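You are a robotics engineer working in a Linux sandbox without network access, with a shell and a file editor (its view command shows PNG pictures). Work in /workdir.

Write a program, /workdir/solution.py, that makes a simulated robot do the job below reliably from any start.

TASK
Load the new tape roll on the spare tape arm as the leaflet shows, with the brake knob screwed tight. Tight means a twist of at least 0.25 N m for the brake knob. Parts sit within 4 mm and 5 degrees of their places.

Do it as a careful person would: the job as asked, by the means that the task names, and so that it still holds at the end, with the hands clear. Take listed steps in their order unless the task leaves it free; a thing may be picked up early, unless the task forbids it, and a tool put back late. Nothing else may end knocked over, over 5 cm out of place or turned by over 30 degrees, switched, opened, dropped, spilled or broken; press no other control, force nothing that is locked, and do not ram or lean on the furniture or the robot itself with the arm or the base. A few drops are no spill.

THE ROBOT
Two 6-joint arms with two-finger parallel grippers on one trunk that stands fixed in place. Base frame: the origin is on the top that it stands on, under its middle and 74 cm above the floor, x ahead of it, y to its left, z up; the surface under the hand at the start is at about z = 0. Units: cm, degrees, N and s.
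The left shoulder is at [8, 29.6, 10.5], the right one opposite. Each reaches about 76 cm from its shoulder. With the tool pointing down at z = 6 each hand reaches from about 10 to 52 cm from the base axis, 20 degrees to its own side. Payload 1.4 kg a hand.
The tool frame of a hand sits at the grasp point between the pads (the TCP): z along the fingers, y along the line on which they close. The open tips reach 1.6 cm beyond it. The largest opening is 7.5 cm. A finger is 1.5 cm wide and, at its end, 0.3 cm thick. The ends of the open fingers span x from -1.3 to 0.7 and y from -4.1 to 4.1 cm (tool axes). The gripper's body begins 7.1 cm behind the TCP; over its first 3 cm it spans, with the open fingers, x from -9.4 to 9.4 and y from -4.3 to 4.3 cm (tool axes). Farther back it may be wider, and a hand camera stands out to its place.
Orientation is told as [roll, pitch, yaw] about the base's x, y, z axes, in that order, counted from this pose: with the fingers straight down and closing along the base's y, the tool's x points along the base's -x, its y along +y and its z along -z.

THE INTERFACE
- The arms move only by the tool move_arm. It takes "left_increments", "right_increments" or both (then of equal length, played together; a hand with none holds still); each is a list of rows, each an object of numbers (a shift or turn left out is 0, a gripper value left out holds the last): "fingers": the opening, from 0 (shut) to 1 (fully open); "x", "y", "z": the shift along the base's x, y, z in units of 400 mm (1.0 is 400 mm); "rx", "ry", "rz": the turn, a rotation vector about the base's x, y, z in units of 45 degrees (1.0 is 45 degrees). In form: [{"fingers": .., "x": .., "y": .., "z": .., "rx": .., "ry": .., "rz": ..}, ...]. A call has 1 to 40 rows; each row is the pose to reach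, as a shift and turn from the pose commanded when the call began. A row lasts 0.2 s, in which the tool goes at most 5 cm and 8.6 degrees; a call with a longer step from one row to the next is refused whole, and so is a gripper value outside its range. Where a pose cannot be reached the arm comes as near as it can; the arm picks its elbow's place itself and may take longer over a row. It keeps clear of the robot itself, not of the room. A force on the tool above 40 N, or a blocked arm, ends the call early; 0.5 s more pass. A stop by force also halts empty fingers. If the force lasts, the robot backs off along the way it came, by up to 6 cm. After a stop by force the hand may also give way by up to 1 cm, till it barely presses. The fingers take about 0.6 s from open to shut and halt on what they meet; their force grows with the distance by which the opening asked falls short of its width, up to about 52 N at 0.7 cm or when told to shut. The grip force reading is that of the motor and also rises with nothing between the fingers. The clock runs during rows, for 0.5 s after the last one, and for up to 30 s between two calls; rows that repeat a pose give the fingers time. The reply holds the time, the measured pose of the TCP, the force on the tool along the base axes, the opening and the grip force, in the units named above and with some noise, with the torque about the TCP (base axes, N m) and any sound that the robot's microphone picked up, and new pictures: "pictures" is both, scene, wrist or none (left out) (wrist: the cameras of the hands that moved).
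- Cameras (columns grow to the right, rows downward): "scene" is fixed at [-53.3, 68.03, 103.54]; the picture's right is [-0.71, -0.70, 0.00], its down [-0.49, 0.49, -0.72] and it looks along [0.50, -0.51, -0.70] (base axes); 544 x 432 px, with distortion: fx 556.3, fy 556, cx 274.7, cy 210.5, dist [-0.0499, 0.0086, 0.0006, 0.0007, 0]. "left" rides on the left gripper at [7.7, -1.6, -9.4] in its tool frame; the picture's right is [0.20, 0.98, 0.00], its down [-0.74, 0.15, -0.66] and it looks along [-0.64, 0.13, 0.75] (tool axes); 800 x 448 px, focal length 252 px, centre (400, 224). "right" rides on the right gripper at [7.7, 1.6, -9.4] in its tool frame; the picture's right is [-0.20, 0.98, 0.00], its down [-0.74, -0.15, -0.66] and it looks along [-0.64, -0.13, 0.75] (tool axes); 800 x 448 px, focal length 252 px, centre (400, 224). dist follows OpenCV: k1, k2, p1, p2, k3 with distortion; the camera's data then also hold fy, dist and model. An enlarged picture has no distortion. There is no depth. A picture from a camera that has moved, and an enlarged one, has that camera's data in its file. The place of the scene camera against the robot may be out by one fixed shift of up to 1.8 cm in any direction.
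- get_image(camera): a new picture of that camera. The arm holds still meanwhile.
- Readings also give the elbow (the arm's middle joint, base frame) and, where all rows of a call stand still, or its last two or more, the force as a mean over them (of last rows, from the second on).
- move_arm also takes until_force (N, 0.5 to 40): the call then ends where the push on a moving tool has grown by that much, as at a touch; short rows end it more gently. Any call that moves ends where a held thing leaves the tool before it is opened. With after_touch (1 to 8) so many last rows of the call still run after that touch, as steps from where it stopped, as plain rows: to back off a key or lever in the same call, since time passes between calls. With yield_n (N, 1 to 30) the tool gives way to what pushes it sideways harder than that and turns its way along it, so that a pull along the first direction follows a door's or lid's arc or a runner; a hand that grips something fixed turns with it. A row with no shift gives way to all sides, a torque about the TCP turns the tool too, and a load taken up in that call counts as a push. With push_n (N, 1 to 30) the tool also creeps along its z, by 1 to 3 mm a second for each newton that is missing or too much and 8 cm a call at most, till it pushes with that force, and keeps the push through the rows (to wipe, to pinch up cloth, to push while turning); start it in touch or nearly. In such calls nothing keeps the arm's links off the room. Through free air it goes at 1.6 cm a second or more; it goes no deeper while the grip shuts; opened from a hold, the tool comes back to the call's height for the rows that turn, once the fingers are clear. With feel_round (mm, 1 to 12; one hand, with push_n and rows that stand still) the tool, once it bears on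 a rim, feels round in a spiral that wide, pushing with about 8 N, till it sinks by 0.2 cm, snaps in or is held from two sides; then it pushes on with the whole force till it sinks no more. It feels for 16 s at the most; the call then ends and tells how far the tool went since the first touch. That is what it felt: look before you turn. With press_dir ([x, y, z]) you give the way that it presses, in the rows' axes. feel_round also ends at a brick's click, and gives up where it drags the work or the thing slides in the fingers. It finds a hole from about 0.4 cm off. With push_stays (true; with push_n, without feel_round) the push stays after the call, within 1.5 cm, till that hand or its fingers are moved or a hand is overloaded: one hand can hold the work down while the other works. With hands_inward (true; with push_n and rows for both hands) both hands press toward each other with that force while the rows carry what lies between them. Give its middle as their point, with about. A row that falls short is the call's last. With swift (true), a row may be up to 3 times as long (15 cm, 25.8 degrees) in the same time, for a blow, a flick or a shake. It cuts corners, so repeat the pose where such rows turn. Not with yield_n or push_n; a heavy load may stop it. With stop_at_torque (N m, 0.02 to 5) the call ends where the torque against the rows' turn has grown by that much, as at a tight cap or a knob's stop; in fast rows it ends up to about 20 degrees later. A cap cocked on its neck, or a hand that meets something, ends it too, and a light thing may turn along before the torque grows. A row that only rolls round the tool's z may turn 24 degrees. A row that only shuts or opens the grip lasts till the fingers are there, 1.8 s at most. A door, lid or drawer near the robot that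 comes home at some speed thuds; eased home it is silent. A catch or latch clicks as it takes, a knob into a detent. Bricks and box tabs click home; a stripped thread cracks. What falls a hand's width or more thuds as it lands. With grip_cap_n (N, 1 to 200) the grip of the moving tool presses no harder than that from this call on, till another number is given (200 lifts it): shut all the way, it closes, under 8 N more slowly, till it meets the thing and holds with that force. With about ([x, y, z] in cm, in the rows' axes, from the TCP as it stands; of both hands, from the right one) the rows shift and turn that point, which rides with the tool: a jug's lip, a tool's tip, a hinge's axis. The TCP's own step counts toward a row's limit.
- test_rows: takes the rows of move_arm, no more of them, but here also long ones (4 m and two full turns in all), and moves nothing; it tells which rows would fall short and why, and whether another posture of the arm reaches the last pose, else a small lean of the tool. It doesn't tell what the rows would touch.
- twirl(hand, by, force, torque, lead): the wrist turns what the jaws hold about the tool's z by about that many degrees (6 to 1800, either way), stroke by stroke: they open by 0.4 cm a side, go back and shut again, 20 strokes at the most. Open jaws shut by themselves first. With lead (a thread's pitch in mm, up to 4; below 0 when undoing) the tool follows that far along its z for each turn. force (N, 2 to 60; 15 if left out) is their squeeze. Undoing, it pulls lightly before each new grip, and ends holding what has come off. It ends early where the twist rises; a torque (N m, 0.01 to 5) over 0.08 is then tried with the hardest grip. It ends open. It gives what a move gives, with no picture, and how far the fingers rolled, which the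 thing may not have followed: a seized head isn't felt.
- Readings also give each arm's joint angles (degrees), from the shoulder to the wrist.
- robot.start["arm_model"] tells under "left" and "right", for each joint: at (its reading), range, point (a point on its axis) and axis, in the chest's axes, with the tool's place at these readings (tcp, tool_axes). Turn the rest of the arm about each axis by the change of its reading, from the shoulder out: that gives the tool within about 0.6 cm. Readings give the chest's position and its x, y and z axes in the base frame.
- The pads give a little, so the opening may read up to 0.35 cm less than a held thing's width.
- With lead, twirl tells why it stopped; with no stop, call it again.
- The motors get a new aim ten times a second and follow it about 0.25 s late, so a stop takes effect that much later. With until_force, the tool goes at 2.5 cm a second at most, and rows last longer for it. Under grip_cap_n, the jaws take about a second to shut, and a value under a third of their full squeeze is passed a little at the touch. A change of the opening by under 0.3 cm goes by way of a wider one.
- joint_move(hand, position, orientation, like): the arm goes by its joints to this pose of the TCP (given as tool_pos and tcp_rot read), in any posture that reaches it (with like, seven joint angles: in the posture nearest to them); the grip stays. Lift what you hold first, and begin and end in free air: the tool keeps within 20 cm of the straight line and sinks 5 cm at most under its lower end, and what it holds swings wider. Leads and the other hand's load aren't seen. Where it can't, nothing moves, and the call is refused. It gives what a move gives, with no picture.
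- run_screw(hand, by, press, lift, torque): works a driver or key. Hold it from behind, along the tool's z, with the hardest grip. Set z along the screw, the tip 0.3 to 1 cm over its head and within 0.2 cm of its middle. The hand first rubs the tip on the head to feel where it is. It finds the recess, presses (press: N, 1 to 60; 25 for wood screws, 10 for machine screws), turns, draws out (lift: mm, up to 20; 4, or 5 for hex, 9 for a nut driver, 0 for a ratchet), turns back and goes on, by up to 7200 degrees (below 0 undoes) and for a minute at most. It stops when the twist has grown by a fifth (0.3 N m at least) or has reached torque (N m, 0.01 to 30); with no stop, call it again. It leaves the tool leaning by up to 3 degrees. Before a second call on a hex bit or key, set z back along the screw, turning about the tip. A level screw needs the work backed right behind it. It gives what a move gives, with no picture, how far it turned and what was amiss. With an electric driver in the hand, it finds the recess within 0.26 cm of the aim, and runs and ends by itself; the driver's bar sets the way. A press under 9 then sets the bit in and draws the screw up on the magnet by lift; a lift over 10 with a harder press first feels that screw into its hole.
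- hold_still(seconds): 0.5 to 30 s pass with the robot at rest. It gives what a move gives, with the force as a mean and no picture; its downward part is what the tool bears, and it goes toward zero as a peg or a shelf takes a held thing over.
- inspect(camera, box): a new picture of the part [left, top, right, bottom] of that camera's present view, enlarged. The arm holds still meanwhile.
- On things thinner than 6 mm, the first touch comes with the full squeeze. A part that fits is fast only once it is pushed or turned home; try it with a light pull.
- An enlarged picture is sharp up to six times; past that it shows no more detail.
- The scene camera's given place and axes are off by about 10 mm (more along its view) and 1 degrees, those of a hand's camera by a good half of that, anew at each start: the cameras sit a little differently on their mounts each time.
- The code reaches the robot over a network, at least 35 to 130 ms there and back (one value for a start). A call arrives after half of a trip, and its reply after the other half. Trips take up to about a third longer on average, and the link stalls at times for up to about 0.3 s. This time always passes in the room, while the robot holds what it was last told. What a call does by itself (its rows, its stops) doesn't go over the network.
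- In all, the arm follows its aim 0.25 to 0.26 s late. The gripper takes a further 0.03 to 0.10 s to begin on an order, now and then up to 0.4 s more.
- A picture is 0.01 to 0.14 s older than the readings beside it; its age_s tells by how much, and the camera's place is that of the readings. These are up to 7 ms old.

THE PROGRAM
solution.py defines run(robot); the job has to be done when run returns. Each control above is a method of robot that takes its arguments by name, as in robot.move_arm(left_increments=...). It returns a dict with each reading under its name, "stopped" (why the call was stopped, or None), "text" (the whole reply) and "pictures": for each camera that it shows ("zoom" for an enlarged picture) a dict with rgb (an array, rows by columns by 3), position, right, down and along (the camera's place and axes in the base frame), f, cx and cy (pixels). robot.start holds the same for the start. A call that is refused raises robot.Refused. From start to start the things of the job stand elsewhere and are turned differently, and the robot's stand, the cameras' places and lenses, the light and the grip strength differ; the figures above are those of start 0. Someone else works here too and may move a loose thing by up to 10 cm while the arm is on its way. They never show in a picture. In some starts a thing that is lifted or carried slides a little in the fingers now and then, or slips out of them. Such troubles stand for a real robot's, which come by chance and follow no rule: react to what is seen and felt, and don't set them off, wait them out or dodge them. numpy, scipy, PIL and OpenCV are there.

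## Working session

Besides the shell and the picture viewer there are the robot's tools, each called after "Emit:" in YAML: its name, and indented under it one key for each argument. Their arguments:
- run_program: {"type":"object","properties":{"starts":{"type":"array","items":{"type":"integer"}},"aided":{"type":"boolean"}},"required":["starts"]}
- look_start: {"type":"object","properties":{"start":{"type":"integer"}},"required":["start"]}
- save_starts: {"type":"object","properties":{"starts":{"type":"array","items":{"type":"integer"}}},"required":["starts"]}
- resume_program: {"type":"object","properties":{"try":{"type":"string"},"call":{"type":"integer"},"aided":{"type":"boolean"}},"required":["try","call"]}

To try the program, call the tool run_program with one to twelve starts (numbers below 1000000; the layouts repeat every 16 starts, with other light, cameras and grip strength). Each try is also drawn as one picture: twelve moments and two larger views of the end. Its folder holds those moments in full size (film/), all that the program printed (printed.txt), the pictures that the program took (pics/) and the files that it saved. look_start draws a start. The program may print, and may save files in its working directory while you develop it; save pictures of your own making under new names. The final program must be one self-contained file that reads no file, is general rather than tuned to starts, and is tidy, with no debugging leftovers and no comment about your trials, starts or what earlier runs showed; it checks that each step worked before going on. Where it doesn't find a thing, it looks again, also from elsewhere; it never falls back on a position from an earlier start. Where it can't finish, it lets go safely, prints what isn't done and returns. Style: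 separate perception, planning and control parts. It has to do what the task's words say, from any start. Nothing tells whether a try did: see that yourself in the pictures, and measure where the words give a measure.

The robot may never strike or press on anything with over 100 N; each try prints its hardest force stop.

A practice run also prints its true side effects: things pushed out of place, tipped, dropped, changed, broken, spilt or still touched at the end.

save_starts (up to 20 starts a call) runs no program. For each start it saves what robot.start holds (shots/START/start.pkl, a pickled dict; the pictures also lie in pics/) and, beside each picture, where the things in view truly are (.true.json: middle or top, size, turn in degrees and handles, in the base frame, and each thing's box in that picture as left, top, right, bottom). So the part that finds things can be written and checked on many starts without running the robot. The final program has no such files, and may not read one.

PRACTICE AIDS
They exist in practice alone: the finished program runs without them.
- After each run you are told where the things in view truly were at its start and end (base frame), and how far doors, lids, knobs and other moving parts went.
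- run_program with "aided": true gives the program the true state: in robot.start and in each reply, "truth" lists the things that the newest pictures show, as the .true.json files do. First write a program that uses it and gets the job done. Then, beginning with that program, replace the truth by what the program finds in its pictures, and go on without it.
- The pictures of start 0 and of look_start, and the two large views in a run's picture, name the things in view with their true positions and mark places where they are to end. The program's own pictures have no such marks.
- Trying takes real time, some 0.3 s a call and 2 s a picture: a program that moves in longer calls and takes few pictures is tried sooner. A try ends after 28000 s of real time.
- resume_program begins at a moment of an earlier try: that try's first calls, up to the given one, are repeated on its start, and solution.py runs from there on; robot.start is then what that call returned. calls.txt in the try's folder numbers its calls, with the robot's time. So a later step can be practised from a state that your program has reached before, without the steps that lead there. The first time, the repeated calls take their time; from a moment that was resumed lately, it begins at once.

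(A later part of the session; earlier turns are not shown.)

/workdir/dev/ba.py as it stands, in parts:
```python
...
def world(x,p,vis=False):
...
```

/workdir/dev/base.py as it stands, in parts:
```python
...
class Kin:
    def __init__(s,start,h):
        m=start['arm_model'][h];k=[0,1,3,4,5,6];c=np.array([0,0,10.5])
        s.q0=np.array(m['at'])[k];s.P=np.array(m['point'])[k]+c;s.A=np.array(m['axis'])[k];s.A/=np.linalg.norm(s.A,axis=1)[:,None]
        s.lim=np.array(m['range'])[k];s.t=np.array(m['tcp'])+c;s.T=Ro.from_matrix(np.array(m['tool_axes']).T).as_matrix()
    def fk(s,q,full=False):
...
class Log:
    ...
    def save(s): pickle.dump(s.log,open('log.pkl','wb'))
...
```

```bash
mkdir -p /workdir/src; cd /workdir/src; cat > a_geometry.py <<'EOF'
"""Load a tape roll on the spare tape arm: hub, roll, keeper disc, then the brake knob, tight.

Lengths are in cm, joint angles in radians, poses are 4 x 4 matrices, and a twist is
(shift, rotation vector).  The file has five parts: geometry, models, perception, planning
and control, followed by the job that ties them together.
"""
from dataclasses import dataclass
from itertools import product

import cv2
import numpy as np
from scipy.ndimage import map_coordinates, maximum_filter
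from scipy.spatial import ConvexHull
from scipy.spatial.transform import Rotation

HANDS = ("left", "right")
DEG = np.pi / 180


class Setback(Exception):
    """A step did not work out; the job may look again and repeat it."""


# ======================================================================================
# Geometry
# ======================================================================================

def frame(position=(0, 0, 0), axes=None):
    pose = np.eye(4)
    pose[:3, 3] = position
    if axes is not None:
        pose[:3, :3] = axes
    return pose


def turned(vector):
    return Rotation.from_rotvec(vector).as_matrix()


def turn_of(axes):
    return Rotation.from_matrix(axes).as_rotvec()


def nudge(twist):
    return frame(twist[:3], turned(twist[3:]))


def shift(x=0.0, y=0.0, z=0.0):
    return frame((x, y, z))


def spin(angle):
    return frame(axes=turned((0, 0, angle)))


def inverse(pose):
    return np.linalg.inv(pose)


def carry(pose, points):
    """Points given in `pose`, told in its parent frame."""
    return np.asarray(points) @ np.swapaxes(pose[..., :3, :3], -1, -2) + pose[..., None, :3, 3]


def skew(v):
    return np.array([[0, -v[2], v[1]], [v[2], 0, -v[0]], [-v[1], v[0], 0]])


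def adjoint(pose):
    """Maps a twist given in `pose` to the same motion told in its parent frame."""
    axes = pose[:3, :3]
    return np.block([[axes, skew(pose[:3, 3]) @ axes], [np.zeros((3, 3)), axes]])


def length(v):
    return np.linalg.norm(v, axis=-1)


def unit(v):
    return v / np.maximum(length(v), 1e-12)[..., None]


def lean(pose):
    """The angle between a pose's z axis and its parent's."""
    return np.arccos(np.clip(pose[2, 2], -1, 1))


def heading(pose):
    return np.arctan2(pose[1, 0] - pose[0, 1], pose[0, 0] + pose[1, 1])


def wrap(angle, period=2 * np.pi):
    return (angle + period / 2) % period - period / 2


def between(start, end, count):
    """`count` poses on the straight way from `start` (left out) to `end`."""
    swing = turn_of(end[:3, :3] @ start[:3, :3].T)
    return np.array([frame(start[:3, 3] + s * (end - start)[:3, 3], turned(s * swing) @ start[:3, :3])
                     for s in np.arange(1, count + 1) / count])


def ring(radius, z, count, start=0.0, end=2 * np.pi):
    a = start + (end - start) * (np.arange(count) + 0.5) / count
    return np.c_[radius * np.cos(a), radius * np.sin(a), np.full(count, z)]


class Tube:
    """An upright cylinder about the z axis, solid or with a bore."""

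    def __init__(self, radius, bottom, top, colour=None, bore=0.0):
        self.radius, self.bottom, self.top, self.colour, self.bore = radius, bottom, top, colour, bore

    def hit(self, eye, rays):
        """How far along each ray the solid begins (infinite for a miss)."""
        def crossing(radius):
            a = (rays[:, :2] ** 2).sum(1) + 1e-12
            b = rays[:, :2] @ eye[:2]
            square = b * b - a * (eye[:2] @ eye[:2] - radius ** 2)
            root = np.sqrt(np.maximum(square, 0))
            return (-b - root) / a, (-b + root) / a

        ends = (np.array([[self.bottom], [self.top]]) - eye[2]) / (rays[:, 2] + 1e-12)
        near, far = crossing(self.radius)
        near, far = np.maximum(near, ends.min(0)), np.minimum(far, ends.max(0))
        if self.bore:
            enter, leave = crossing(self.bore)
            near = np.where((enter < near) & (near < leave), leave, near)
        return np.where((near < far) & (near > 0), near, np.inf)

    def distance(self, points):
        r, z = length(points[..., :2]), points[..., 2]
        out = np.maximum(r - self.radius, 0)
        return np.hypot(out, np.maximum(np.maximum(self.bottom - z, z - self.top), 0))

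    def edges(self, eye, spacing):
        """Points and tangents on every line that can be part of the outline."""
        points, tangents = [], []
        for radius, z in product(filter(None, (self.radius, self.bore)), (self.bottom, self.top)):
            rim = ring(radius, z, max(16, int(2 * np.pi * radius / spacing)))
            points.append(rim)
            tangents.append(np.cross((0, 0, 1 / radius), rim))
        count = int((self.top - self.bottom) / spacing)
        if count and length(eye[:2]) > self.radius:
            heights = self.bottom + (self.top - self.bottom) * (np.arange(count) + 0.5) / count
            for side in (1, -1):
                a = np.arctan2(eye[1], eye[0]) + side * np.arccos(self.radius / length(eye[:2]))
                points.append(np.outer(heights, (0, 0, 1)) + self.radius * np.array([np.cos(a), np.sin(a), 0]))
                tangents.append(np.tile((0.0, 0.0, 1.0), (count, 1)))
        return np.vstack(points), np.vstack(tangents)


class Hull:
    """The convex hull of some corner points."""

    def __init__(self, corners, colour=None):
        self.colour = colour
        corners = np.array(corners, float)
        hull = ConvexHull(corners)
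        self.planes = np.unique(hull.equations.round(7), axis=0)
        self.lines = np.array([
            corners[np.intersect1d(hull.simplices[a], hull.simplices[b])]
            for a, beside in enumerate(hull.neighbors) for b in beside
            if a < b and hull.equations[a, :3] @ hull.equations[b, :3] < 0.9995])

    def hit(self, eye, rays):
        slope = rays @ self.planes[:, :3].T + 1e-12
        reach = -(self.planes[:, :3] @ eye + self.planes[:, 3]) / slope
        near = np.where(slope < 0, reach, -np.inf).max(1)
        far = np.where(slope > 0, reach, np.inf).min(1)
        return np.where((near < far) & (near > 0), near, np.inf)

    def distance(self, points):
        return np.maximum((points @ self.planes[:, :3].T + self.planes[:, 3]).max(-1), 0)

    def edges(self, eye, spacing):
        spans = self.lines[:, 1] - self.lines[:, 0]
        counts = np.ceil(length(spans) / spacing).astype(int)
        which = np.repeat(np.arange(len(counts)), counts)
        share = np.concatenate([(np.arange(n) + 0.5) / n for n in counts])
        return self.lines[which, 0] + share[:, None] * spans[which], unit(spans)[which]


def box(xs, ys, zs, colour=None):
    return Hull(list(product(xs, ys, zs)), colour)


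def prism(outline, bottom, top, colour):
    return Hull([(x, y, z) for x, y, *_ in outline for z in (bottom, top)], colour)


class Chain:
    """The kinematics of one arm as its motors see it.  Works on stacks of postures too."""

    def __init__(self, start, hand):
        model, moving = start["arm_model"][hand], [0, 1, 3, 4, 5, 6]
        chest = frame(start["chest position"], Rotation.from_matrix(np.array(start["chest axes"]).T).as_matrix())
        self.moving = moving
        self.zero = np.radians(model["at"])[moving]
        self.limits = np.radians(model["range"])[moving]
        self.points = carry(chest, np.array(model["point"])[moving])
        self.axes = unit(np.array(model["axis"])[moving] @ chest[:3, :3].T)
        self.tool = chest @ frame(model["tcp"], Rotation.from_matrix(np.array(model["tool_axes"]).T).as_matrix())
        self.screws = np.zeros((6, 4, 4))
        for screw, point, axis in zip(self.screws, self.points, self.axes):
            screw[:3, :3], screw[:3, 3] = skew(axis), np.cross(point, axis)

    def forward(self, q):
        """The tool's pose, and a point on each joint's axis and its direction."""
        angle = (np.asarray(q) - self.zero)[..., None, None]
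        links = np.eye(4) + np.sin(angle) * self.screws + (1 - np.cos(angle)) * (self.screws @ self.screws)
        for k in range(1, 6):
            links[..., k, :, :] = links[..., k - 1, :, :] @ links[..., k, :, :]
        points = np.einsum("...kij,kj->...ki", links[..., :3, :3], self.points) + links[..., :3, 3]
        return links[..., 5, :, :] @ self.tool, points, np.einsum("...kij,kj->...ki", links[..., :3, :3], self.axes)

    def solve(self, poses, seed):
        """Joint angles near `seed` for tool poses, and how far they stay inside the joint limits."""
        q = np.broadcast_to(seed, poses.shape[:-2] + (6,)).copy()
        lever = 15.0
        for _ in range(50):
            tool, points, axes = self.forward(q)
            swing = poses[..., :3, :3] @ np.swapaxes(tool[..., :3, :3], -1, -2)
            error = np.concatenate([(poses - tool)[..., :3, 3],
                                    lever * turn_of(swing.reshape(-1, 3, 3)).reshape(q.shape[:-1] + (3,))], -1)
            if np.abs(error).max() < 1e-3:
                break
            rates = np.concatenate([np.cross(axes, tool[..., None, :3, 3] - points), lever * axes], -1)
            step = np.linalg.solve(rates @ np.swapaxes(rates, -1, -2) + 0.3 * np.eye(6), rates @ error[..., None])[..., 0]
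            q += step / np.maximum(1, np.abs(step).max(-1, keepdims=True) / 0.4)
            q[..., 2] = np.maximum(q[..., 2], 20 * DEG)
        margin = np.minimum(q - self.limits[:, 0], self.limits[:, 1] - q).min(-1)
        return q, np.where(np.abs(error).max(-1) < 0.02, margin, -np.inf)


EOF
cd /workdir; python - <<'EOF'
import pickle,numpy as np
s=pickle.load(open('shots/0/start.pkl','rb'))
print(s.keys());print(s['chest axes'],s['chest position']);print(s['arm_model']['right'])
print([pickle.load(open(f'shots/{i}/start.pkl','rb'))['chest position'] for i in range(16)])
print({k:v for k,v in s['pictures']['right'].items() if k!='rgb'})
L=pickle.load(open('runs/008_start4/log.pkl','rb'))
print(L[5][2]['text']);print(L[-3][2].keys(),L[-1][2].keys());print(L[-1][2]['truth'])
EOF
```

```text
dict_keys(['stopped', 'text', 'time_s', 'left_tool_pos', 'left_tcp_rot', 'left_wrist_force', 'left_wrist_torque', 'left_finger_gap', 'left_grip_force', 'left_joint angles', 'left_elbow', 'right_tool_pos', 'right_tcp_rot', 'right_wrist_force', 'right_wrist_torque', 'right_finger_gap', 'right_grip_force', 'right_joint angles', 'right_elbow', 'chest position', 'chest axes', 'pictures', 'arm_model'])
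[[1.0, 0.0, 0.0], [0.0, 1.0, 0.0], [0.0, 0.0, 1.0]] [0.0, -0.01, 10.48]
{'at': [0.53, 26.0, 0.0, 73.44, 81.8, 89.42, 0.57], 'range': [[-148.0, 173.0], [-88.0, 118.0], [0.0, 0.0], [2.0, 175.0], [-88.0, 88.0], [2.0, 178.0], [-118.0, 118.0]], 'point': [[6.0, -30.0, -4.09], [8.0, -29.98, 0.0], [8.0, -29.98, 0.0], [19.57, -29.87, 23.73], [44.72, -29.64, 25.63], [48.51, -29.61, 18.15], [44.49, -29.61, 14.71]], 'axis': [[0.0, 0.0, 1.0], [-0.0092, 1.0, 0.0], [0.0, 0.0, 0.0], [-0.0092, 1.0, 0.0], [-0.0092, 1.0, 0.0], [-0.9997, -0.0092, 0.0216], [-0.0217, 0.01, -0.9997]], 'slides': [False, False, False, False, False, False, False], 'tcp': [39.8, -29.48, 1.7], 'tool_axes': [[-0.9998, 0.0007, 0.0217], [0.001, 1.0, 0.01], [-0.0217, 0.01, -0.9997]]}
[[0.0, -0.01, 10.48], [0.01, -0.0, 10.53], [-0.0, 0.01, 10.48], [-0.0, 0.01, 10.51], [-0.0, 0.0, 10.51], [0.0, 0.01, 10.49], [-0.0, 0.01, 10.51], [0.01, 0.0, 10.48], [-0.01, 0.01, 10.48], [0.01, 0.02, 10.51], [-0.0, 0.0, 10.5], [-0.01, -0.0, 10.5], [0.01, -0.01, 10.49], [0.0, -0.01, 10.49], [-0.0, -0.0, 10.49], [0.01, -0.01, 10.49]]
{'position': array([ 32.37, -27.93,  21.82]), 'right': array([0.2044, 0.9789, 0.0043]), 'down': array([ 0.7532, -0.16  ,  0.638 ]), 'along': array([ 0.6252, -0.1271, -0.7701]), 'f': 251.6, 'cx': 400.0, 'cy': 224.0, 'age_s': 0.022}
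time_s: 13.1
left_tool_pos: [26.13, 37.32, 30.51]
left_tcp_rot: [0.0, -40.0, 20.8]
left_wrist_force: [0.7, -1.6, -2.4]
left_mean force: [1.02, -0.64, -1.97]
left_wrist_torque: [0.07, -0.06, 0.04]
left_finger_gap: 7.48
left_grip_force: 0.1
left_joint angles: [-19.6, -24.7, 0.0, 85.3, 79.5, 90.8, 1.0]
left_elbow: [-2.45, 26.72, 34.6]
right_tool_pos: [27.03, -5.21, 19.98]
right_tcp_rot: [0.1, -17.4, 49.4]
right_wrist_force: [-2.0, -2.3, -2.7]
right_mean force: [-1.65, -2.98, -2.42]
right_wrist_torque: [-0.02, -0.01, -0.02]
right_finger_gap: 7.51
right_grip_force: 0.1
right_joint angles: [49.6, 7.5, 0.0, 78.8, 76.3, 90.0, 0.2]
right_elbow: [9.56, -25.98, 36.26]
right joints allow a turn about the tool's z of: [120.0, -120.0]
chest position: [-0.0, 0.0, 10.51]
chest axes: [[1.0, 0.0, 0.0], [0.0, 1.0, 0.0], [0.0, 0.0, 1.0]]
dict_keys(['stopped', 'text', 'time_s', 'left_tool_pos', 'left_tcp_rot', 'left_wrist_force', 'left_mean force', 'left_wrist_torque', 'left_finger_gap', 'left_grip_force', 'left_joint angles', 'left_elbow', 'right_tool_pos', 'right_tcp_rot', 'right_wrist_force', 'right_mean force', 'right_wrist_torque', 'right_finger_gap', 'right_grip_force', 'right_joint angles', 'right_elbow', "right joints allow a turn about the tool's z of", 'chest position', 'chest axes', 'truth', 'pictures']) dict_keys(['stopped', 'text', '2.35 times; it has an f, cx and cy of its own', 'truth', 'pictures'])
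[{'name': 'ribbed roll hub', 'centre': [33.3, 15.6, 3.3], 'size': [9.6, 9.4, 6.6], 'yaw': 15.0, 'tilt': 0, 'foot_top_z': [0.0, 6.6]}, {'name': 'new sealer tape roll', 'centre': [34.4, 36.2, 2.4], 'size': [16.2, 16.2, 4.8], 'yaw': 37.0, 'tilt': 0, 'foot_top_z': [0.0, 4.8]}, {'name': 'keeper disc', 'centre': [18.8, -18.5, 1.0], 'size': [10.4, 10.1, 2.0], 'yaw': -4.0, 'tilt': 0, 'foot_top_z': [0.0, 2.0]}, {'name': 'brake knob', 'centre': [27.7, -6.9, 1.2], 'size': [4.7, 4.7, 2.3], 'yaw': -25.0, 'tilt': 0, 'foot_top_z': [0.0, 2.3]}, {'name': 'leaflet', 'centre': [62.5, 18.9, 13.3], 'size': [42.0, 19.3, 26.5], 'yaw': -93.0, 'tilt': 0, 'foot_top_z': [0.0, 26.5]}]
```

```bash
cd /workdir/src; cat > b_models.py <<'EOF'
# ======================================================================================
# Models: the things of the job and the robot's own body
# ======================================================================================

TABLE = (150, 138, 115)
BLACK, RED, ORANGE, CREAM, CARD = (30, 29, 26), (140, 25, 22), (200, 125, 20), (175, 155, 100), (125, 120, 110)
BROWN, SLATE, PLATE, STEEL, BRASS = (105, 55, 35), (72, 77, 72), (135, 133, 120), (140, 132, 115), (150, 115, 50)
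FINGER_GREY = (55, 50, 45)

WASHER_TOP, SHOULDER, SPINDLE_TIP = 3.0, 9.9, 12.1
THREAD_PITCH = 0.125


@dataclass
class Thing:
    """A thing stands on its frame's xy plane; its z axis is the one the spindle runs along."""
    title: str
    solids: list
    radius: float           # of the whole thing
    height: float
    period: float           # the turn after which it looks the same (0: it is round)
    patch: tuple            # its mark from above: hue, height, ring of that hue, ring free of it
    seat: float = 0.0       # the height at which it stands on the tape arm
    grip_width: float = 0.0
    grip_height: float = 0.0    # of the fingertips above its underside
    grip_offset: float = 0.0    # of the grip from its axis, along the closing line
    capture: float = 0.0        # the height of its underside when it first meets what guides it


def hub_solids():
    rib = [(r, y, z) for r, z in ((1.0, 0.3), (3.75, 0.3), (3.75, 3.7), (3.35, 4.7), (1.0, 4.7)) for y in (-0.3, 0.3)]
    return [Tube(4.8, 0, 0.3, BLACK), Tube(1.3, 0.3, 6.6, BLACK, bore=0.62),
            *(Hull(carry(spin(k * 120 * DEG), rib), BLACK) for k in range(3))]


def knob_solids():
    a = np.radians([-18, -10, -3.5, 3.5, 10, 18])
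    lobe = (2.0 + 0.26 * np.cos(6 * a))[:, None] * np.c_[np.cos(a), np.sin(a), 0 * a]
    return [Tube(1.85, 0, 0.9, BLACK), Tube(1.76, 0.9, 2.3, BLACK, bore=0.7), Tube(0.7, 0.9, 2.3, BRASS),
            *(prism(carry(spin(k * 60 * DEG), np.vstack([lobe, (1, 0, 0)])), 0.9, 2.3, BLACK) for k in range(6))]


def tape_arm_solids():
    bar = [*ring(2.15, 0, 14, 90 * DEG, 270 * DEG), (0, 2.15), (0, -2.15),
           (19.3, 2.15), (19.3, -2.15), (20, 1.45), (20, -1.45)]
    return [box((-2.75, 8.3), (-2.95, 2.95), (0, 1.95), SLATE), box((8.3, 17), (-5.45, 5.45), (0, 1.95), SLATE),
            prism(bar, 1.95, 2.8, PLATE), Tube(2.0, 2.8, WASHER_TOP, BROWN),
            Tube(0.6, WASHER_TOP, SHOULDER, STEEL), Tube(0.4, SHOULDER, SPINDLE_TIP, STEEL)]


THINGS = {
    "arm": Thing("tape arm", tape_arm_solids(), 20.0, SPINDLE_TIP, 360 * DEG,
                 ("brown", WASHER_TOP, (0.8, 1.7), (2.6, 3.6))),
    "hub": Thing("hub", hub_solids(), 4.8, 6.6, 120 * DEG, ("black", 0.3, (0.0, 4.4), (5.6, 7.0)),
                 seat=WASHER_TOP, grip_width=2.6, grip_height=5.15, capture=SPINDLE_TIP),
    "roll": Thing("tape roll", [Tube(8.1, 0, 4.78, CREAM, bore=4.1), Tube(8.1, 4.78, 4.8, ORANGE, bore=4.1),
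                                Tube(4.1, 0, 4.8, CARD, bore=3.8)],
                  8.1, 4.8, 0.0, ("orange", 4.8, (4.6, 7.5), (9.0, 10.5)),
                  seat=WASHER_TOP + 0.3, grip_width=4.3, grip_height=2.0, grip_offset=5.95, capture=WASHER_TOP + 4.7),
    "disc": Thing("keeper disc", [Tube(5.2, 0, 0.3, RED, bore=1.35), Tube(2.1, 0.3, 2.0, RED, bore=1.35)],
                  5.2, 2.0, 0.0, ("red", 0.3, (2.0, 4.7), (5.9, 7.2)),
                  seat=WASHER_TOP + 5.1, grip_width=4.2, grip_height=0.75, capture=WASHER_TOP + 6.6),
    "knob": Thing("brake knob", knob_solids(), 2.3, 2.3, 60 * DEG, ("black", 2.3, (0.9, 1.7), (3.0, 4.2)),
                  seat=WASHER_TOP + 7.1, grip_width=3.7, grip_height=0.8, capture=SPINDLE_TIP),
}
ORDER = ("hub", "roll", "disc", "knob")

FULL_GAP, FINGERTIP = 7.5, 1.6
# Sections of a finger along the tool's z: z, near edge, far edge, pad face, back.
FINGER = np.array([(1.6, 0.5, -0.5, 0.0, 0.27), (0.3, 0.55, -1.25, 0.03, 0.44), (-1.1, 0.55, -2.0, 0.07, 0.62),
                   (-3.2, 0.5, -3.3, 0.14, 1.57), (-4.95, 0.45, -5.2, 0.2, 2.37), (-6.1, 0.45, -8.5, 0.25, 2.37)])
FINGERS = {side: [Hull([(x, side * y, z) for z, near, far, pad, back in FINGER[k:k + 2]
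                        for x, y in ((near, pad), (near, back), (far, pad), (far, pad + 0.25))], FINGER_GREY)
                  for k in range(len(FINGER) - 1)] for side in (1, -1)}
PALM = box((-9.4, 1.0), (-6.6, 6.6), (-10.5, -5.8))
# Balls (x, y, z, radius) that fill a finger, and the rest of the hand, in the tool's frame.
FINGER_BALLS = np.array([(0, 0.15, 1.25, 0.4), (-0.3, 0.25, 0.3, 0.65), (-0.3, 0.35, -1, 0.8), (-1.4, 0.3, -1.1, 0.6),
                         (-0.5, 0.7, -2.7, 1.1), (-2.3, 0.4, -2.8, 0.8), (-0.7, 1.2, -4.9, 1.4), (-3.5, 0.9, -5, 1.3),
                         (-6.8, 0.9, -6, 1.4)])
HAND_BALLS = np.array([*((x, y, -8.3, 2.2) for x, y in product((-1, -4.4, -7.8), (-2.9, 0, 2.9))),
                       (-4.4, 0, -12.5, 3.4), (-4.4, 0, -17, 3.4), (2.5, 0, -13.5, 1.8), (8.3, 0, -10.2, 3.3)])
MAST_BALLS = np.array([(-2, 0, 2, 5.5), (-2, 0, 8, 4.5), *((-2 - 0.3 * k, 0, 8 + k, 4) for k in range(5, 50, 5))])


def robot_balls(tool, joints, gap):
    """Balls that fill an arm, from its foot to its fingers, for poses of its tool and joints."""
    own = np.vstack([HAND_BALLS, *((FINGER_BALLS + (0, gap / 2, 0, 0)) * (1, side, 1, 1) for side in (1, -1))])
    links = [(0, 0, 0, 5.0), (0, 1, 1, 5.0), *((1, 2, s, 3.8) for s in (0.25, 0.5, 0.75)), (1, 2, 1, 5.0),
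             *((2, 3, s, 4.2) for s in (0.25, 0.5, 0.75)), (2, 3, 1, 4.5), (3, 4, 1, 4.3), (4, 5, 1, 3.8)]
    centres = np.stack([joints[..., a, :] * (1 - s) + joints[..., b, :] * s for a, b, s, _ in links], -2)
    return (np.concatenate([centres, carry(tool, own[:, :3])], -2),
            np.r_[[radius for *_, radius in links], own[:, 3]])


EOF
cat > c_perception.py <<'EOF'
# ======================================================================================
# Perception: one filter holds the arms' calibration and the places of all things
# ======================================================================================

class World:
    """An extended Kalman filter over poses.

    Per arm it holds where the arm stands, the offsets of its joints, the play in them and how
    its camera sits.  Per thing it holds a pose relative to what carries it: the table (None),
    a hand or the tape arm.  The table top is the plane z = 0.
    """

    def __init__(self, start):
        self.chain = {hand: Chain(start, hand) for hand in HANDS}
        self.q, self.gap, self.value, self.parent = {}, {}, {}, {}
        keys = [*product(HANDS, ("stand", "offset", "play", "mount")), *THINGS]
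        self.slot = {key: slice(6 * k, 6 * k + 6) for k, key in enumerate(keys)}
        self.covariance = np.zeros((6 * len(keys),) * 2)
        self.read(start)
        for hand in HANDS:
            picture = start["pictures"][hand]
            axes = Rotation.from_matrix(np.array([picture[k] for k in ("right", "down", "along")]).T).as_matrix()
            self.value[hand, "mount"] = inverse(motor_pose(start, hand)) @ frame(picture["position"], axes)
            self.value[hand, "stand"] = np.eye(4)
            self.value[hand, "offset"], self.value[hand, "play"] = np.zeros(6), np.zeros(6)
        self.doubt_calibration(1.0)

    def forget(self, key, spread):
        rows = self.slot[key]
        self.covariance[rows], self.covariance[:, rows] = 0, 0
        self.loosen(key, spread)

    def loosen(self, key, spread):
        self.covariance[self.slot[key], self.slot[key]] += np.diag(np.square(spread))

    def doubt_calibration(self, share):
        for hand in HANDS:
            self.forget((hand, "stand"), share * np.r_[1.5, 1.5, 1.5, 0.7 * DEG, 0.7 * DEG, 0])
            self.forget((hand, "offset"), share * np.radians([1.2, 1, 1, 3, 2, 2]))
            self.forget((hand, "mount"), share * np.r_[[0.45] * 3, [0.7 * DEG] * 3])
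            self.forget((hand, "play"), np.full(6, 0.12 * DEG))

    def read(self, reply):
        """Take in the arms' readings; the play in a joint is new once the joint has moved."""
        for hand, chain in self.chain.items():
            q = chain.solve(motor_pose(reply, hand), np.radians(reply[hand + "_joint angles"])[chain.moving])[0]
            if hand in self.q:
                moved = np.abs(q - self.q[hand]).max()
                kept = np.exp(-moved / (20 * DEG)) * (0.9 if moved > 0.05 * DEG else 1)
                rows = self.slot[hand, "play"]
                self.value[hand, "play"] *= kept
                self.covariance[rows] *= kept
                self.covariance[:, rows] *= kept
                play = 0.25 if self.parent.get("roll") == hand else 0.12
                self.loosen((hand, "play"), np.full(6, play * DEG * np.sqrt(1 - kept ** 2)))
                self.loosen((hand, "offset"), np.full(6, 0.02 * DEG * (1 - kept)))
            self.q[hand], self.gap[hand] = q, reply[hand + "_finger_gap"]

    def put(self, name, parent, pose, spread):
        """Start afresh with a thing at `pose` relative to `parent`."""
        self.parent[name], self.value[name] = parent, pose
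        self.forget(name, np.multiply(spread, (1, 1, 1, 1, 1, THINGS[name].period > 0)))

    def lose(self, name):
        self.parent.pop(name, None)

    def joint_error(self, hand):
        return self.value[hand, "offset"] + self.value[hand, "play"]

    def arm(self, hand, q=None):
        """The true tool pose and joint places of an arm whose motors read `q`."""
        tool, joints, _ = self.chain[hand].forward((self.q[hand] if q is None else q) + self.joint_error(hand))
        return self.value[hand, "stand"] @ tool, carry(self.value[hand, "stand"], joints)

    def posture(self, hand, poses, seed):
        """What the motors must read for the tool to be truly at `poses`, and the margin to their limits."""
        chain, error = self.chain[hand], self.joint_error(hand)
        q, margin = chain.solve(inverse(self.value[hand, "stand"]) @ poses, seed + error)
        inside = np.minimum(q - error - chain.limits[:, 0], chain.limits[:, 1] - q + error).min(-1)
        return q - error, np.where(np.isfinite(margin), inside, margin)

    def balls(self, hand, q=None, gap=None):
        return robot_balls(*self.arm(hand, q), self.gap[hand] if gap is None else gap)

    def pose(self, key):
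        """The pose of a hand, of a thing or of a camera (hand, "mount")."""
        if key is None:
            return np.eye(4)
        if key in HANDS:
            return self.arm(key)[0]
        return self.pose(self.parent[key] if key in THINGS else key[0]) @ self.value[key]

    def rates(self, key):
        """How that pose moves, as a twist in the base frame, with each value of the filter."""
        if key in THINGS or isinstance(key, tuple):
            rates = self.rates(self.parent[key] if key in THINGS else key[0])
            rates[:, self.slot[key]] = adjoint(self.pose(key))
            return rates
        rates = np.zeros((6, len(self.covariance)))
        if key is not None:
            _, points, axes = self.chain[key].forward(self.q[key] + self.joint_error(key))
            stand = adjoint(self.value[key, "stand"])
            rates[:, self.slot[key, "stand"]] = stand
            rates[:, self.slot[key, "offset"]] = rates[:, self.slot[key, "play"]] = \
                stand @ np.c_[np.cross(points, axes), axes].T
        return rates

    def relative_rates(self, key, other):
        """How `key` moves against `other`, as a twist in its own frame."""
        return adjoint(inverse(self.pose(key))) @ (self.rates(key) - self.rates(other))

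    def uncertainty(self, key, other):
        rates = self.relative_rates(key, other)
        return rates @ self.covariance @ rates.T

    def absorb(self, key, other, information, pull, noise):
        """Update with a measured twist of `key` against `other`, given in information form."""
        rates = self.relative_rates(key, other)
        cross = self.covariance @ rates.T
        gain = cross @ inverse(np.eye(6) + information @ (rates @ cross + noise))
        self.covariance -= gain @ information @ cross.T
        self.covariance = (self.covariance + self.covariance.T) / 2
        step = gain @ pull
        for name, value in self.value.items():
            change = step[self.slot[name]]
            self.value[name] = value + change if value.ndim == 1 else value @ nudge(change)


def motor_pose(reply, hand):
    axes = Rotation.from_euler("xyz", reply[hand + "_tcp_rot"], degrees=True).as_matrix() @ np.diag([-1.0, 1, -1])
    return frame(reply[hand + "_tool_pos"], axes)


class View:
    """A picture of a hand's camera, with the arms' postures when it was taken."""

    def __init__(self, hand, picture, reply, tint=1.0):
        self.hand, self.reply, self.camera = hand, reply, (hand, "mount")
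        self.focal, self.centre = picture["f"], np.array([picture["cx"], picture["cy"]])
        self.rgb = picture["rgb"].astype(np.float32) * np.float32(tint)
        self.size = np.array(self.rgb.shape[1::-1])
        self.slopes = {}

    def project(self, points):
        return self.centre + self.focal * points[..., :2] / np.maximum(points[..., 2:], 0.1)

    def rays(self, pixels):
        return np.c_[(pixels - self.centre) / self.focal, np.ones(len(pixels))]

    def inside(self, pixels, border=3):
        return ((pixels > border) & (pixels < self.size - border)).all(-1)

    def flow(self, pose, points):
        """The pixels of a thing's points, and how they move with a twist of the thing."""
        seen = carry(pose, points)
        lens = np.zeros((len(points), 2, 3))
        lens[:, 0, 0] = lens[:, 1, 1] = 1
        lens[:, :, 2] = -seen[:, :2] / seen[:, 2:]
        lens = lens @ pose[:3, :3] * (self.focal / seen[:, 2, None, None])
        return self.project(seen), np.concatenate([lens, np.cross(points[:, None], lens)], 2)

    def slope(self, blur):
        """The colour gradient, scaled so that it gives the height of a step."""
        if blur not in self.slopes:
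            soft = cv2.GaussianBlur(self.rgb, (0, 0), blur) * (np.hypot(blur, 1) * 2.5 / 8)
            self.slopes[blur] = np.dstack([cv2.Sobel(soft, -1, 1, 0), cv2.Sobel(soft, -1, 0, 1)])
        return self.slopes[blur]


def finger_solids(gap):
    return [(shift(y=side * gap / 2), solid) for side in (1, -1) for solid in FINGERS[side]]


def body_solids(world, key):
    """(pose in the body, solid) for a thing, or for the fingers of a hand."""
    return finger_solids(world.gap[key]) if key in HANDS else [(np.eye(4), solid) for solid in THINGS[key].solids]


def trace(world, view, pixels, moved=None):
    """What the camera should see at each pixel: the solid (None: table) and whether that is sure.

    `moved` gives a body and the pose relative to the camera that it is to be tried at.
    """
    camera = inverse(world.pose(view.camera))
    rays = view.rays(pixels)
    depth, seen = np.full(len(rays), np.inf), np.full(len(rays), None)
    for key in (*world.parent, view.hand):
        pose = moved[1] if moved and moved[0] == key else camera @ world.pose(key)
        for place, solid in body_solids(world, key) + [(np.eye(4), PALM)] * (key == view.hand):
            local = inverse(pose @ place)
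            reach = solid.hit(local[:3, 3], rays @ local[:3, :3].T)
            seen[reach < depth] = solid
            depth = np.minimum(depth, reach)
    sure = seen != PALM
    for centres, radii in (world.balls(other_hand(view.hand)), (x[..., :10, :] if x.ndim > 1 else x[:10] for x in world.balls(view.hand)),
                           (MAST_BALLS[:, :3], MAST_BALLS[:, 3])):
        centres = carry(camera, centres)
        along = unit(rays) @ centres.T
        sure &= ~(((centres ** 2).sum(1) - along ** 2 < (radii + 0.15) ** 2) & (along > 0)
                  & (along - radii < (depth * length(rays))[:, None] + 0.5)).any(1)
    return seen, sure


def other_hand(hand):
    return HANDS[1 - HANDS.index(hand)]


class Outline:
    """The edges of a body that a view should show, if the body has `pose` against the camera."""

    def __init__(self, world, view, key, pose):
        eye = inverse(pose)[:3, 3]
        size = 4.0 if key in HANDS else min(THINGS[key].radius, 6.0)
        found = []
        for place, solid in body_solids(world, key):
            local = pose @ place
            points, tangents = solid.edges(eye - place[:3, 3], max(size / 14, 2 * length(eye) / view.focal))
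            seen = carry(local, points)
            pixels = view.project(seen)
            normals = unit(view.project(carry(local, points + 0.01 * tangents)) - pixels)[:, ::-1] * (1, -1)
            step = normals * (0.004 * view.focal / seen[:, 2:])
            plus, minus = (np.isfinite(solid.hit(eye - place[:3, 3], view.rays(pixels + s) @ local[:3, :3]))
                           for s in (step, -step))
            keep = (plus != minus) & (seen[:, 2] > 3) & view.inside(pixels, 6)
            found.append((carry(place, points)[keep], pixels[keep], (normals * np.where(plus, 1, -1)[:, None])[keep],
                          np.full(keep.sum(), solid)))
        points, pixels, normals, owners = (np.concatenate(column) for column in zip(*found))
        solids, sure = trace(world, view, np.vstack([pixels + 1.5 * normals, pixels - 1.5 * normals]), (key, pose))
        inner, outer = np.array([getattr(solid, "colour", None) or TABLE for solid in solids], float).reshape(2, -1, 3)
        contrast = inner - outer
        keep = (solids[:len(points)] == owners) & sure.reshape(2, -1).all(0) & (length(contrast) > 55)
        self.points, self.normals, self.owners = points[keep], normals[keep], owners[keep]
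        self.weights = contrast[keep] / (contrast[keep] ** 2).sum(1, keepdims=True)

    def __len__(self):
        return len(self.points)


def search_outline(view, outline, pose, prior):
    """The twist, within the prior, that lays the outline best on the picture's edges."""
    some = np.linspace(0, len(outline) - 1, min(len(outline), 110)).astype(int)
    pixels, flow = view.flow(pose, outline.points[some])
    normals, weights = outline.normals[some], outline.weights[some]
    across, along = ((n[:, :, None] * weights[:, None, :]).reshape(-1, 6).astype(np.float32)
                     for n in (normals, normals[:, ::-1] * (1, -1)))
    root = np.linalg.cholesky(prior + 1e-10 * np.eye(6))
    _, effect, mix = np.linalg.svd((flow @ root).reshape(-1, 6) / np.sqrt(len(some)), full_matrices=False)
    basis = root @ mix.T
    flow = (flow @ basis).reshape(-1, 6)
    random = np.random.default_rng(0)
    tries = random.normal(size=(int(np.clip(60 * effect[0], 200, 2000)), 6)) * 1.4
    tries[0] = 0
    for blur in [b for b in (9, 6, 6, 4, 4) if b < effect[0] / 2.5] + [2.5, 2.5, 1.5, 1.5]:
        at = pixels + (tries @ flow.T).reshape(len(tries), -1, 2)
        whole = np.clip(at, 0, view.size - 1).astype(int)
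        slope = view.slope(blur)[whole[..., 1], whole[..., 0]]
        match = np.einsum("tpc,pc->tp", slope, across) - np.abs(np.einsum("tpc,pc->tp", slope, along))
        score = (np.clip(match, -0.1, 0.6) * view.inside(at, 0)).mean(1) * 120 - (tries ** 2).sum(1) / 2
        best = tries[np.argsort(-score)[:12]]
        spread = np.minimum(0.6, 0.8 * blur / np.maximum(effect, 1e-6))
        tries = np.vstack([best, np.repeat(best, 25, 0) + random.normal(size=(300, 6)) * spread])
    return basis @ best[0]


def find_edges(view, outline, pixels, reach):
    """For each point of the outline: how far along its normal the edge is, and how strong."""
    steps = np.arange(-reach - 0.5, reach + 0.75, 0.5)
    at = pixels[:, None] + outline.normals[:, None] * steps[:, None] - 0.5
    slope = cv2.remap(view.slope(0.8), *at.astype(np.float32).transpose(2, 0, 1), cv2.INTER_LINEAR)
    profile = np.einsum("psac,pa,pc->ps", slope.reshape(*at.shape, 3), outline.normals, outline.weights)
    before, here, after = profile[:, :-2], profile[:, 1:-1], profile[:, 2:]
    peaks = np.clip(here, 0, 0.9) * ((here >= before) & (here > after))
    best = (peaks * np.exp(-0.5 * (steps[1:-1] / reach) ** 2)).argmax(1)
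    before, here, after, strength = (x[np.arange(len(best)), best] for x in (before, here, after, peaks))
    return steps[best + 1] + np.clip(0.25 * (before - after) / (before - 2 * here + after - 1e-9), -0.25, 0.25), strength


@dataclass
class Match:
    twist: np.ndarray
    information: np.ndarray
    count: int          # edge points that should show
    quality: float      # the share of them that do


def match_outline(world, view, key, pose, prior):
    """Fit a body to a view, starting from `pose` against the camera; None if too little of it shows."""
    outline = Outline(world, view, key, pose)
    if len(outline) < 20:
        return None
    twist = search_outline(view, outline, pose, prior)
    for reaches in ((4, 3), (2.5, 2, 2)):
        outline = Outline(world, view, key, pose @ nudge(twist))
        if len(outline) < 20:
            return None
        tolerance = 0.45 + 0.015 * view.focal / np.median(carry(pose, outline.points)[:, 2])
        for reach in reaches:
            pixels, flow = view.flow(pose @ nudge(twist), outline.points)
            rates = np.einsum("pa,pak->pk", outline.normals, flow)
            offsets, strength = find_edges(view, outline, pixels, reach * tolerance)
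            offsets += rates @ twist
            for _ in range(3):
                miss = (offsets - rates @ twist) / tolerance
                weight = (strength > 0.25) / (1 + miss ** 2) / tolerance ** 2 * min(1, 80 / len(outline))
                information = rates.T @ (rates * weight[:, None])
                pull = rates.T @ (weight * offsets)
                twist = prior @ np.linalg.solve(np.eye(6) + information @ prior, pull)
    return Match(twist, information, pull, len(outline), np.mean((strength > 0.25) * np.exp(-miss ** 2 / 4)))


def model_noise(pose):
    """How far a fitted pose is off for reasons that more edge points cannot cure."""
    sight = inverse(pose)[:3, 3]
    noise = np.diag(np.r_[[0.015] * 3, [0.15 * DEG] * 3] ** 2)
    noise[:3, :3] += 0.004 ** 2 * np.outer(sight, sight)
    return noise


def track(world, view, key, any_turn=False, least=0.55):
    """Refine a body from a view.  True: it is there; False: it is not; None: the view cannot tell."""
    pose = inverse(world.pose(view.camera)) @ world.pose(key)
    noise = model_noise(pose)
    turns = [0.0]
    if any_turn and THINGS[key].period:
        turns = wrap(np.arange(0, THINGS[key].period - 1e-6, 12 * DEG), THINGS[key].period)
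        world.loosen(key, (0, 0, 0, 0, 0, 6 * DEG))
    prior = world.uncertainty(key, view.camera) + noise
    matches = []
    for turn in turns:
        back = adjoint(spin(-turn))
        match = match_outline(world, view, key, pose @ spin(turn), back @ prior @ back.T)
        if match:
            matches.append((match.quality, turn, match))
    if not matches:
        return None
    quality, turn, match = max(matches, key=lambda m: m[0])
    if quality < least:
        return False
    if turn:
        world.turn(key, turn)
    world.absorb(key, view.camera, match.information, match.pull, model_noise(pose @ spin(turn)))
    return True


def hue_maps(rgb):
    """For each hue of the job's things, how much each pixel has it (0 to 1)."""
    def above(x, low, high):
        return np.clip((x - low) / (high - low), 0, 1)

    red, green, blue = np.moveaxis(np.log(cv2.GaussianBlur(rgb, (0, 0), 0.7) + 10), 2, 0)
    redness, yellowness = red - green, green - blue
    return {"red": above(redness, 0.7, 1.0),
            "orange": above(yellowness, 0.6, 0.9) * above(redness, 0.1, 0.25),
            "brown": above(redness, 0.25, 0.4) * above(redness, 1.1, 0.85) * above(yellowness, 0.85, 0.6),
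            "black": above(green, 4.3, 4.0) * above(redness, 0.45, 0.25),
            "brass": above(red - blue, 0.45, 0.7)}


def free_pixels(world, view):
    """The part of a picture that the robot itself does not cover."""
    grid = np.stack(np.meshgrid(*(np.arange(3, n, 6) for n in view.size)), -1)
    solids, sure = trace(world, view, grid.reshape(-1, 2).astype(float))
    free = sure & np.array([getattr(solid, "colour", None) != FINGER_GREY for solid in solids])
    free = cv2.erode(free.reshape(grid.shape[:2]).astype(np.uint8), np.ones((3, 3)))
    return cv2.resize(free, tuple(view.size.tolist()), interpolation=cv2.INTER_NEAREST).astype(np.float32)


CELL, WORK_AREA = 0.25, np.array([(-8.0, -82.0), (68.0, 82.0)])


def from_above(world, view, image, height):
    """An image laid on the level plane at `height`, as a map of the work area (x along columns)."""
    plane = inverse(world.pose(view.camera)) @ np.array(
        [[CELL, 0, WORK_AREA[0, 0]], [0, CELL, WORK_AREA[0, 1]], [0, 0, height], [0, 0, 1]])
    lens = np.array([[view.focal, 0, view.centre[0] - 0.5], [0, view.focal, view.centre[1] - 0.5], [0, 0, 1]])
    columns, rows = np.diff(WORK_AREA, axis=0)[0].astype(int) * round(1 / CELL)
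    laid = cv2.warpPerspective(image, lens @ plane[:3], (columns, rows), flags=cv2.INTER_LINEAR | cv2.WARP_INVERSE_MAP)
    depth = plane[2, 0] * np.arange(columns) + plane[2, 1] * np.arange(rows)[:, None] + plane[2, 2]
    return laid * (depth > 3).astype(np.float32).reshape(depth.shape + (1,) * (laid.ndim - 2))


def table_tint(world, view):
    """The gains that give the table its usual colour in this camera."""
    front = np.s_[int(25 / CELL):int(140 / CELL), int(18 / CELL):int(52 / CELL)]
    free = from_above(world, view, free_pixels(world, view), 0)[front] > 0.99
    return from_above(world, view, view.rgb, 0)[front][free]


def sightings(world, view, names):
    """For each name, the places on the table where this view shows such a thing: (score, xy)."""
    hues, free = hue_maps(view.rgb), free_pixels(world, view)
    eye = world.pose(view.camera)[:3, 3]
    found = {}
    for name in names:
        hue, height, body, halo = THINGS[name].patch
        valid = from_above(world, view, free, height)

        def share(hue, radii):
            r = np.hypot(*np.ogrid[-radii[1]:radii[1] + CELL / 2:CELL, -radii[1]:radii[1] + CELL / 2:CELL]) if 0 else None
            n = int(radii[1] / CELL)
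            r = np.hypot(*np.ogrid[-n:n + 1, -n:n + 1]) * CELL
            kernel = ((r >= radii[0]) & (r <= radii[1])).astype(np.float32)
            kernel /= kernel.sum()
            weight = cv2.filter2D(valid, -1, kernel, borderType=cv2.BORDER_CONSTANT)
            total = cv2.filter2D(from_above(world, view, hues[hue], height) * valid, -1, kernel)
            return np.where(weight > 0.6, total / np.maximum(weight, 0.6), np.nan)

        score = share(hue, body) - share(hue, halo)
        if name == "knob":
            score *= np.clip(share("brass", (0.3, 0.8)) * 3, 0, 1)
        score = np.nan_to_num(score)
        rows, columns = np.nonzero((score == maximum_filter(score, int(6 / CELL))) & (score > 0.5))
        places = WORK_AREA[0] + CELL * np.c_[columns, rows]
        steep = length(places - eye[:2]) < 1.8 * (eye[2] - height)
        found[name] = sorted(zip(score[rows, columns][steep], places[steep]), key=lambda s: -s[0])[:4]
    return found


EOF
cat > ../build.py <<'EOF'
import glob,sys,os
os.chdir('/workdir')
src=''.join(open(f).read() for f in sorted(glob.glob('src/*.py'))).rstrip()+'\n'
open('dev/core.py','w').write(src)
if len(sys.argv)>1:
    open('solution.py','w').write(src if sys.argv[1]=='final' else src+'\n'+open(f'dev/{sys.argv[1]}.py').read())
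EOF
cd /workdir; python - <<'EOF'
import re
s=open('src/c_perception.py').read()
s=s.replace("            r = np.hypot(*np.ogrid[-radii[1]:radii[1] + CELL / 2:CELL, -radii[1]:radii[1] + CELL / 2:CELL]) if 0 else None\n","")
s=s.replace("    information: np.ndarray\n","    information: np.ndarray\n    pull: np.ndarray\n")
s=s.replace('''    def lose(self, name):''','''    def turn(self, name, angle):
        """Turn the belief about a thing round its own axis."""
        rows, back = self.slot[name], adjoint(spin(-angle))
        self.value[name] = self.value[name] @ spin(angle)
        self.covariance[rows] = back @ self.covariance[rows]
        self.covariance[:, rows] = self.covariance[:, rows] @ back.T

    def lose(self, name):''')
s=s.replace('''    for centres, radii in (world.balls(other_hand(view.hand)), (x[..., :10, :] if x.ndim > 1 else x[:10] for x in world.balls(view.hand)),
                           (MAST_BALLS[:, :3], MAST_BALLS[:, 3])):
''','''    own_links = (column[:10] for column in world.balls(view.hand))
    for centres, radii in (world.balls(other_hand(view.hand)), own_links, (MAST_BALLS[:, :3], MAST_BALLS[:, 3])):
''')
open('src/c_perception.py','w').write(s)
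EOF
python build.py
cat > dev/viz.py <<'EOF'
import numpy as np, cv2
from PIL import Image
def overlay(C,world,view,keys,scale=2,gamma=.75):
    im=cv2.resize((255*np.clip(view.rgb/255,0,1)**gamma).astype(np.uint8),None,fx=scale,fy=scale,interpolation=cv2.INTER_CUBIC)
    for key in keys:
        pose=C.inverse(world.pose(view.camera))@world.pose(key)
        o=C.Outline(world,view,key,pose)
        if not len(o): continue
        px,_=view.flow(pose,o.points)
        tol=.45+.015*view.focal/np.median(C.carry(pose,o.points)[:,2])
        off,st=C.find_edges(view,o,px,2*tol)
        for q,a,b in zip(px,off,st):
            cv2.circle(im,tuple((q*scale*8-4).astype(int)),9,(0,255,0) if b>.25 and abs(a)<tol else (255,255,0) if b>.25 else (255,0,255),-1,cv2.LINE_AA,3)
    return im
def sheet(ims,path,cols=2):
    H=max(i.shape[0] for i in ims);W=max(i.shape[1] for i in ims);m=np.zeros((H*((len(ims)+cols-1)//cols),W*cols,3),np.uint8)
    for k,i in enumerate(ims): m[k//cols*H:k//cols*H+i.shape[0],k%cols*W:k%cols*W+i.shape[1]]=i
    Image.fromarray(m).save(path)
EOF
cat > dev/t_fing.py <<'EOF'
import pickle,time,numpy as np,core as C,viz
np.set_printoptions(precision=2,suppress=True,linewidth=170)
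ims=[];M=[]
for s in range(16):
    st=pickle.load(open(f'../shots/{s}/start.pkl','rb'));w=C.World(st)
    for h in C.HANDS:
        v=C.View(h,st['pictures'][h],st);m0=w.value[h,'mount'].copy();t=time.time()
        pose=C.inverse(m0);m=C.match_outline(w,v,h,pose,w.uncertainty(h,v.camera))
        r=C.track(w,v,h,least=.2);m1=w.value[h,'mount']
        d=np.r_[m1[:3,3]-m0[:3,3],np.degrees(C.turn_of(m1[:3,:3]@m0[:3,:3].T))];M.append(d)
        print(s,h,r,m.count,round(m.quality,2),d,round(time.time()-t,2))
        if s<3: ims.append(viz.overlay(C,w,v,[h])[320:800,360:1280])
print(np.mean(M,0),np.std(M,0));viz.sheet(ims,'../tmp/a.png')
EOF
cd dev; python t_fing.py
```

```text
0 left True 112 0.46 [ 0.07  0.17 -0.26 -0.07 -0.7   0.31] 16.53
0 right True 113 0.54 [-0.24  0.08  0.32  0.58 -0.44 -0.63] 2.87
1 left True 113 0.4 [-0.37 -0.12 -0.   -0.01 -1.08  0.07] 0.45
1 right True 112 0.54 [ 0.03  0.49 -0.43  0.13 -0.04 -0.27] 0.2
2 left True 113 0.56 [-1.19  0.29  0.43  0.05  0.05 -0.  ] 1.79
2 right True 114 0.58 [-0.02  0.4   0.03  0.14 -0.24 -0.68] 2.34
3 left True 113 0.54 [-0.36 -0.2   0.21  0.08 -0.35  0.43] 2.24
3 right True 113 0.54 [ 0.27 -0.2  -0.02 -0.05 -0.79 -0.1 ] 0.36
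4 left True 115 0.56 [-0.22  0.04  0.33 -0.31 -0.19  0.2 ] 0.33
4 right True 112 0.58 [ 0.13  0.18 -0.31  0.8   0.28 -0.54] 0.38
5 left True 107 0.63 [-0.07  0.46 -1.08 -0.14  0.41 -0.22] 0.25
5 right True 112 0.52 [-1.07 -0.09  0.48  0.45 -0.44 -0.22] 0.22
6 left True 111 0.46 [-0.09 -0.12 -0.43  0.32 -0.54 -0.18] 0.31
6 right True 111 0.55 [-0.02 -0.35 -0.1  -0.08 -0.62  0.12] 8.8
7 left True 110 0.52 [-0.75 -0.36 -0.1   0.   -0.69  0.73] 0.33
7 right True 114 0.53 [-0.63  0.64  0.6   0.41 -0.61 -0.77] 0.27
8 left True 108 0.57 [-0.2  -0.05 -0.57 -0.49  0.3   0.5 ] 0.23
8 right True 113 0.58 [ 0.67  0.21 -0.63 -0.01 -0.42 -0.47] 0.25
9 left True 112 0.5 [-0.19 -0.29 -0.39  0.19  0.36  0.42] 0.31
9 right True 109 0.6 [ 0.06  0.41 -0.87 -0.23 -0.47 -0.2 ] 0.28
10 left True 113 0.52 [-0.41 -0.25  0.3  -0.52 -0.65  0.37] 0.24
10 right True 108 0.59 [-0.6   0.33 -0.38 -0.02 -0.6  -0.35] 9.15
11 left True 109 0.48 [-0.5   0.18 -0.32  0.02  0.53 -0.51] 0.54
11 right True 110 0.56 [-1.08  0.27  0.11  0.38 -0.41 -0.6 ] 0.36
12 left True 111 0.52 [ 0.87 -0.03 -1.06 -0.45  0.21 -0.17] 0.92
12 right True 116 0.54 [ 0.62  0.03 -0.15  0.02 -0.94 -0.26] 0.22
13 left True 110 0.57 [-0.27  0.25 -0.28 -0.13 -0.83 -0.04] 0.25
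13 right True 109 0.59 [ 0.27  0.01 -0.77 -0.5  -0.09  0.03] 0.25
14 left True 106 0.61 [ 0.29 -0.43 -1.3   0.64 -0.2   0.15] 0.43
14 right True 110 0.58 [-0.4   0.18 -0.22  0.2  -0.55 -0.42] 0.23
15 left True 112 0.44 [ 0.38  0.38  0.02  0.08  0.14 -0.06] 0.26
15 right True 107 0.61 [-0.41  0.06 -0.47  0.13  0.48 -0.16] 0.3
[-0.17  0.08 -0.23  0.05 -0.29 -0.11] [0.48 0.27 0.46 0.32 0.44 0.37]
```

```bash
cd /workdir/dev; time (OMP_NUM_THREADS=1 OPENBLAS_NUM_THREADS=1 python t_fing.py | awk '{print $NF}' | tr '\n' ' '); uptime; nproc; env | grep -i thread
```

```text
13.1 2.54 0.27 0.25 3.02 0.38 3.7 0.49 0.36 0.41 0.33 0.23 0.25 0.4 0.27 0.26 0.31 0.36 3.38 0.22 0.2 0.23 0.23 0.23 0.21 0.22 0.47 0.22 0.27 0.28 0.28 0.25 0.37]  20:04:31 up 57 min,  0 users,  load average: 0.93, 0.36, 0.23
2
real	0m36.414s
user	0m10.018s
sys	0m18.713s
```

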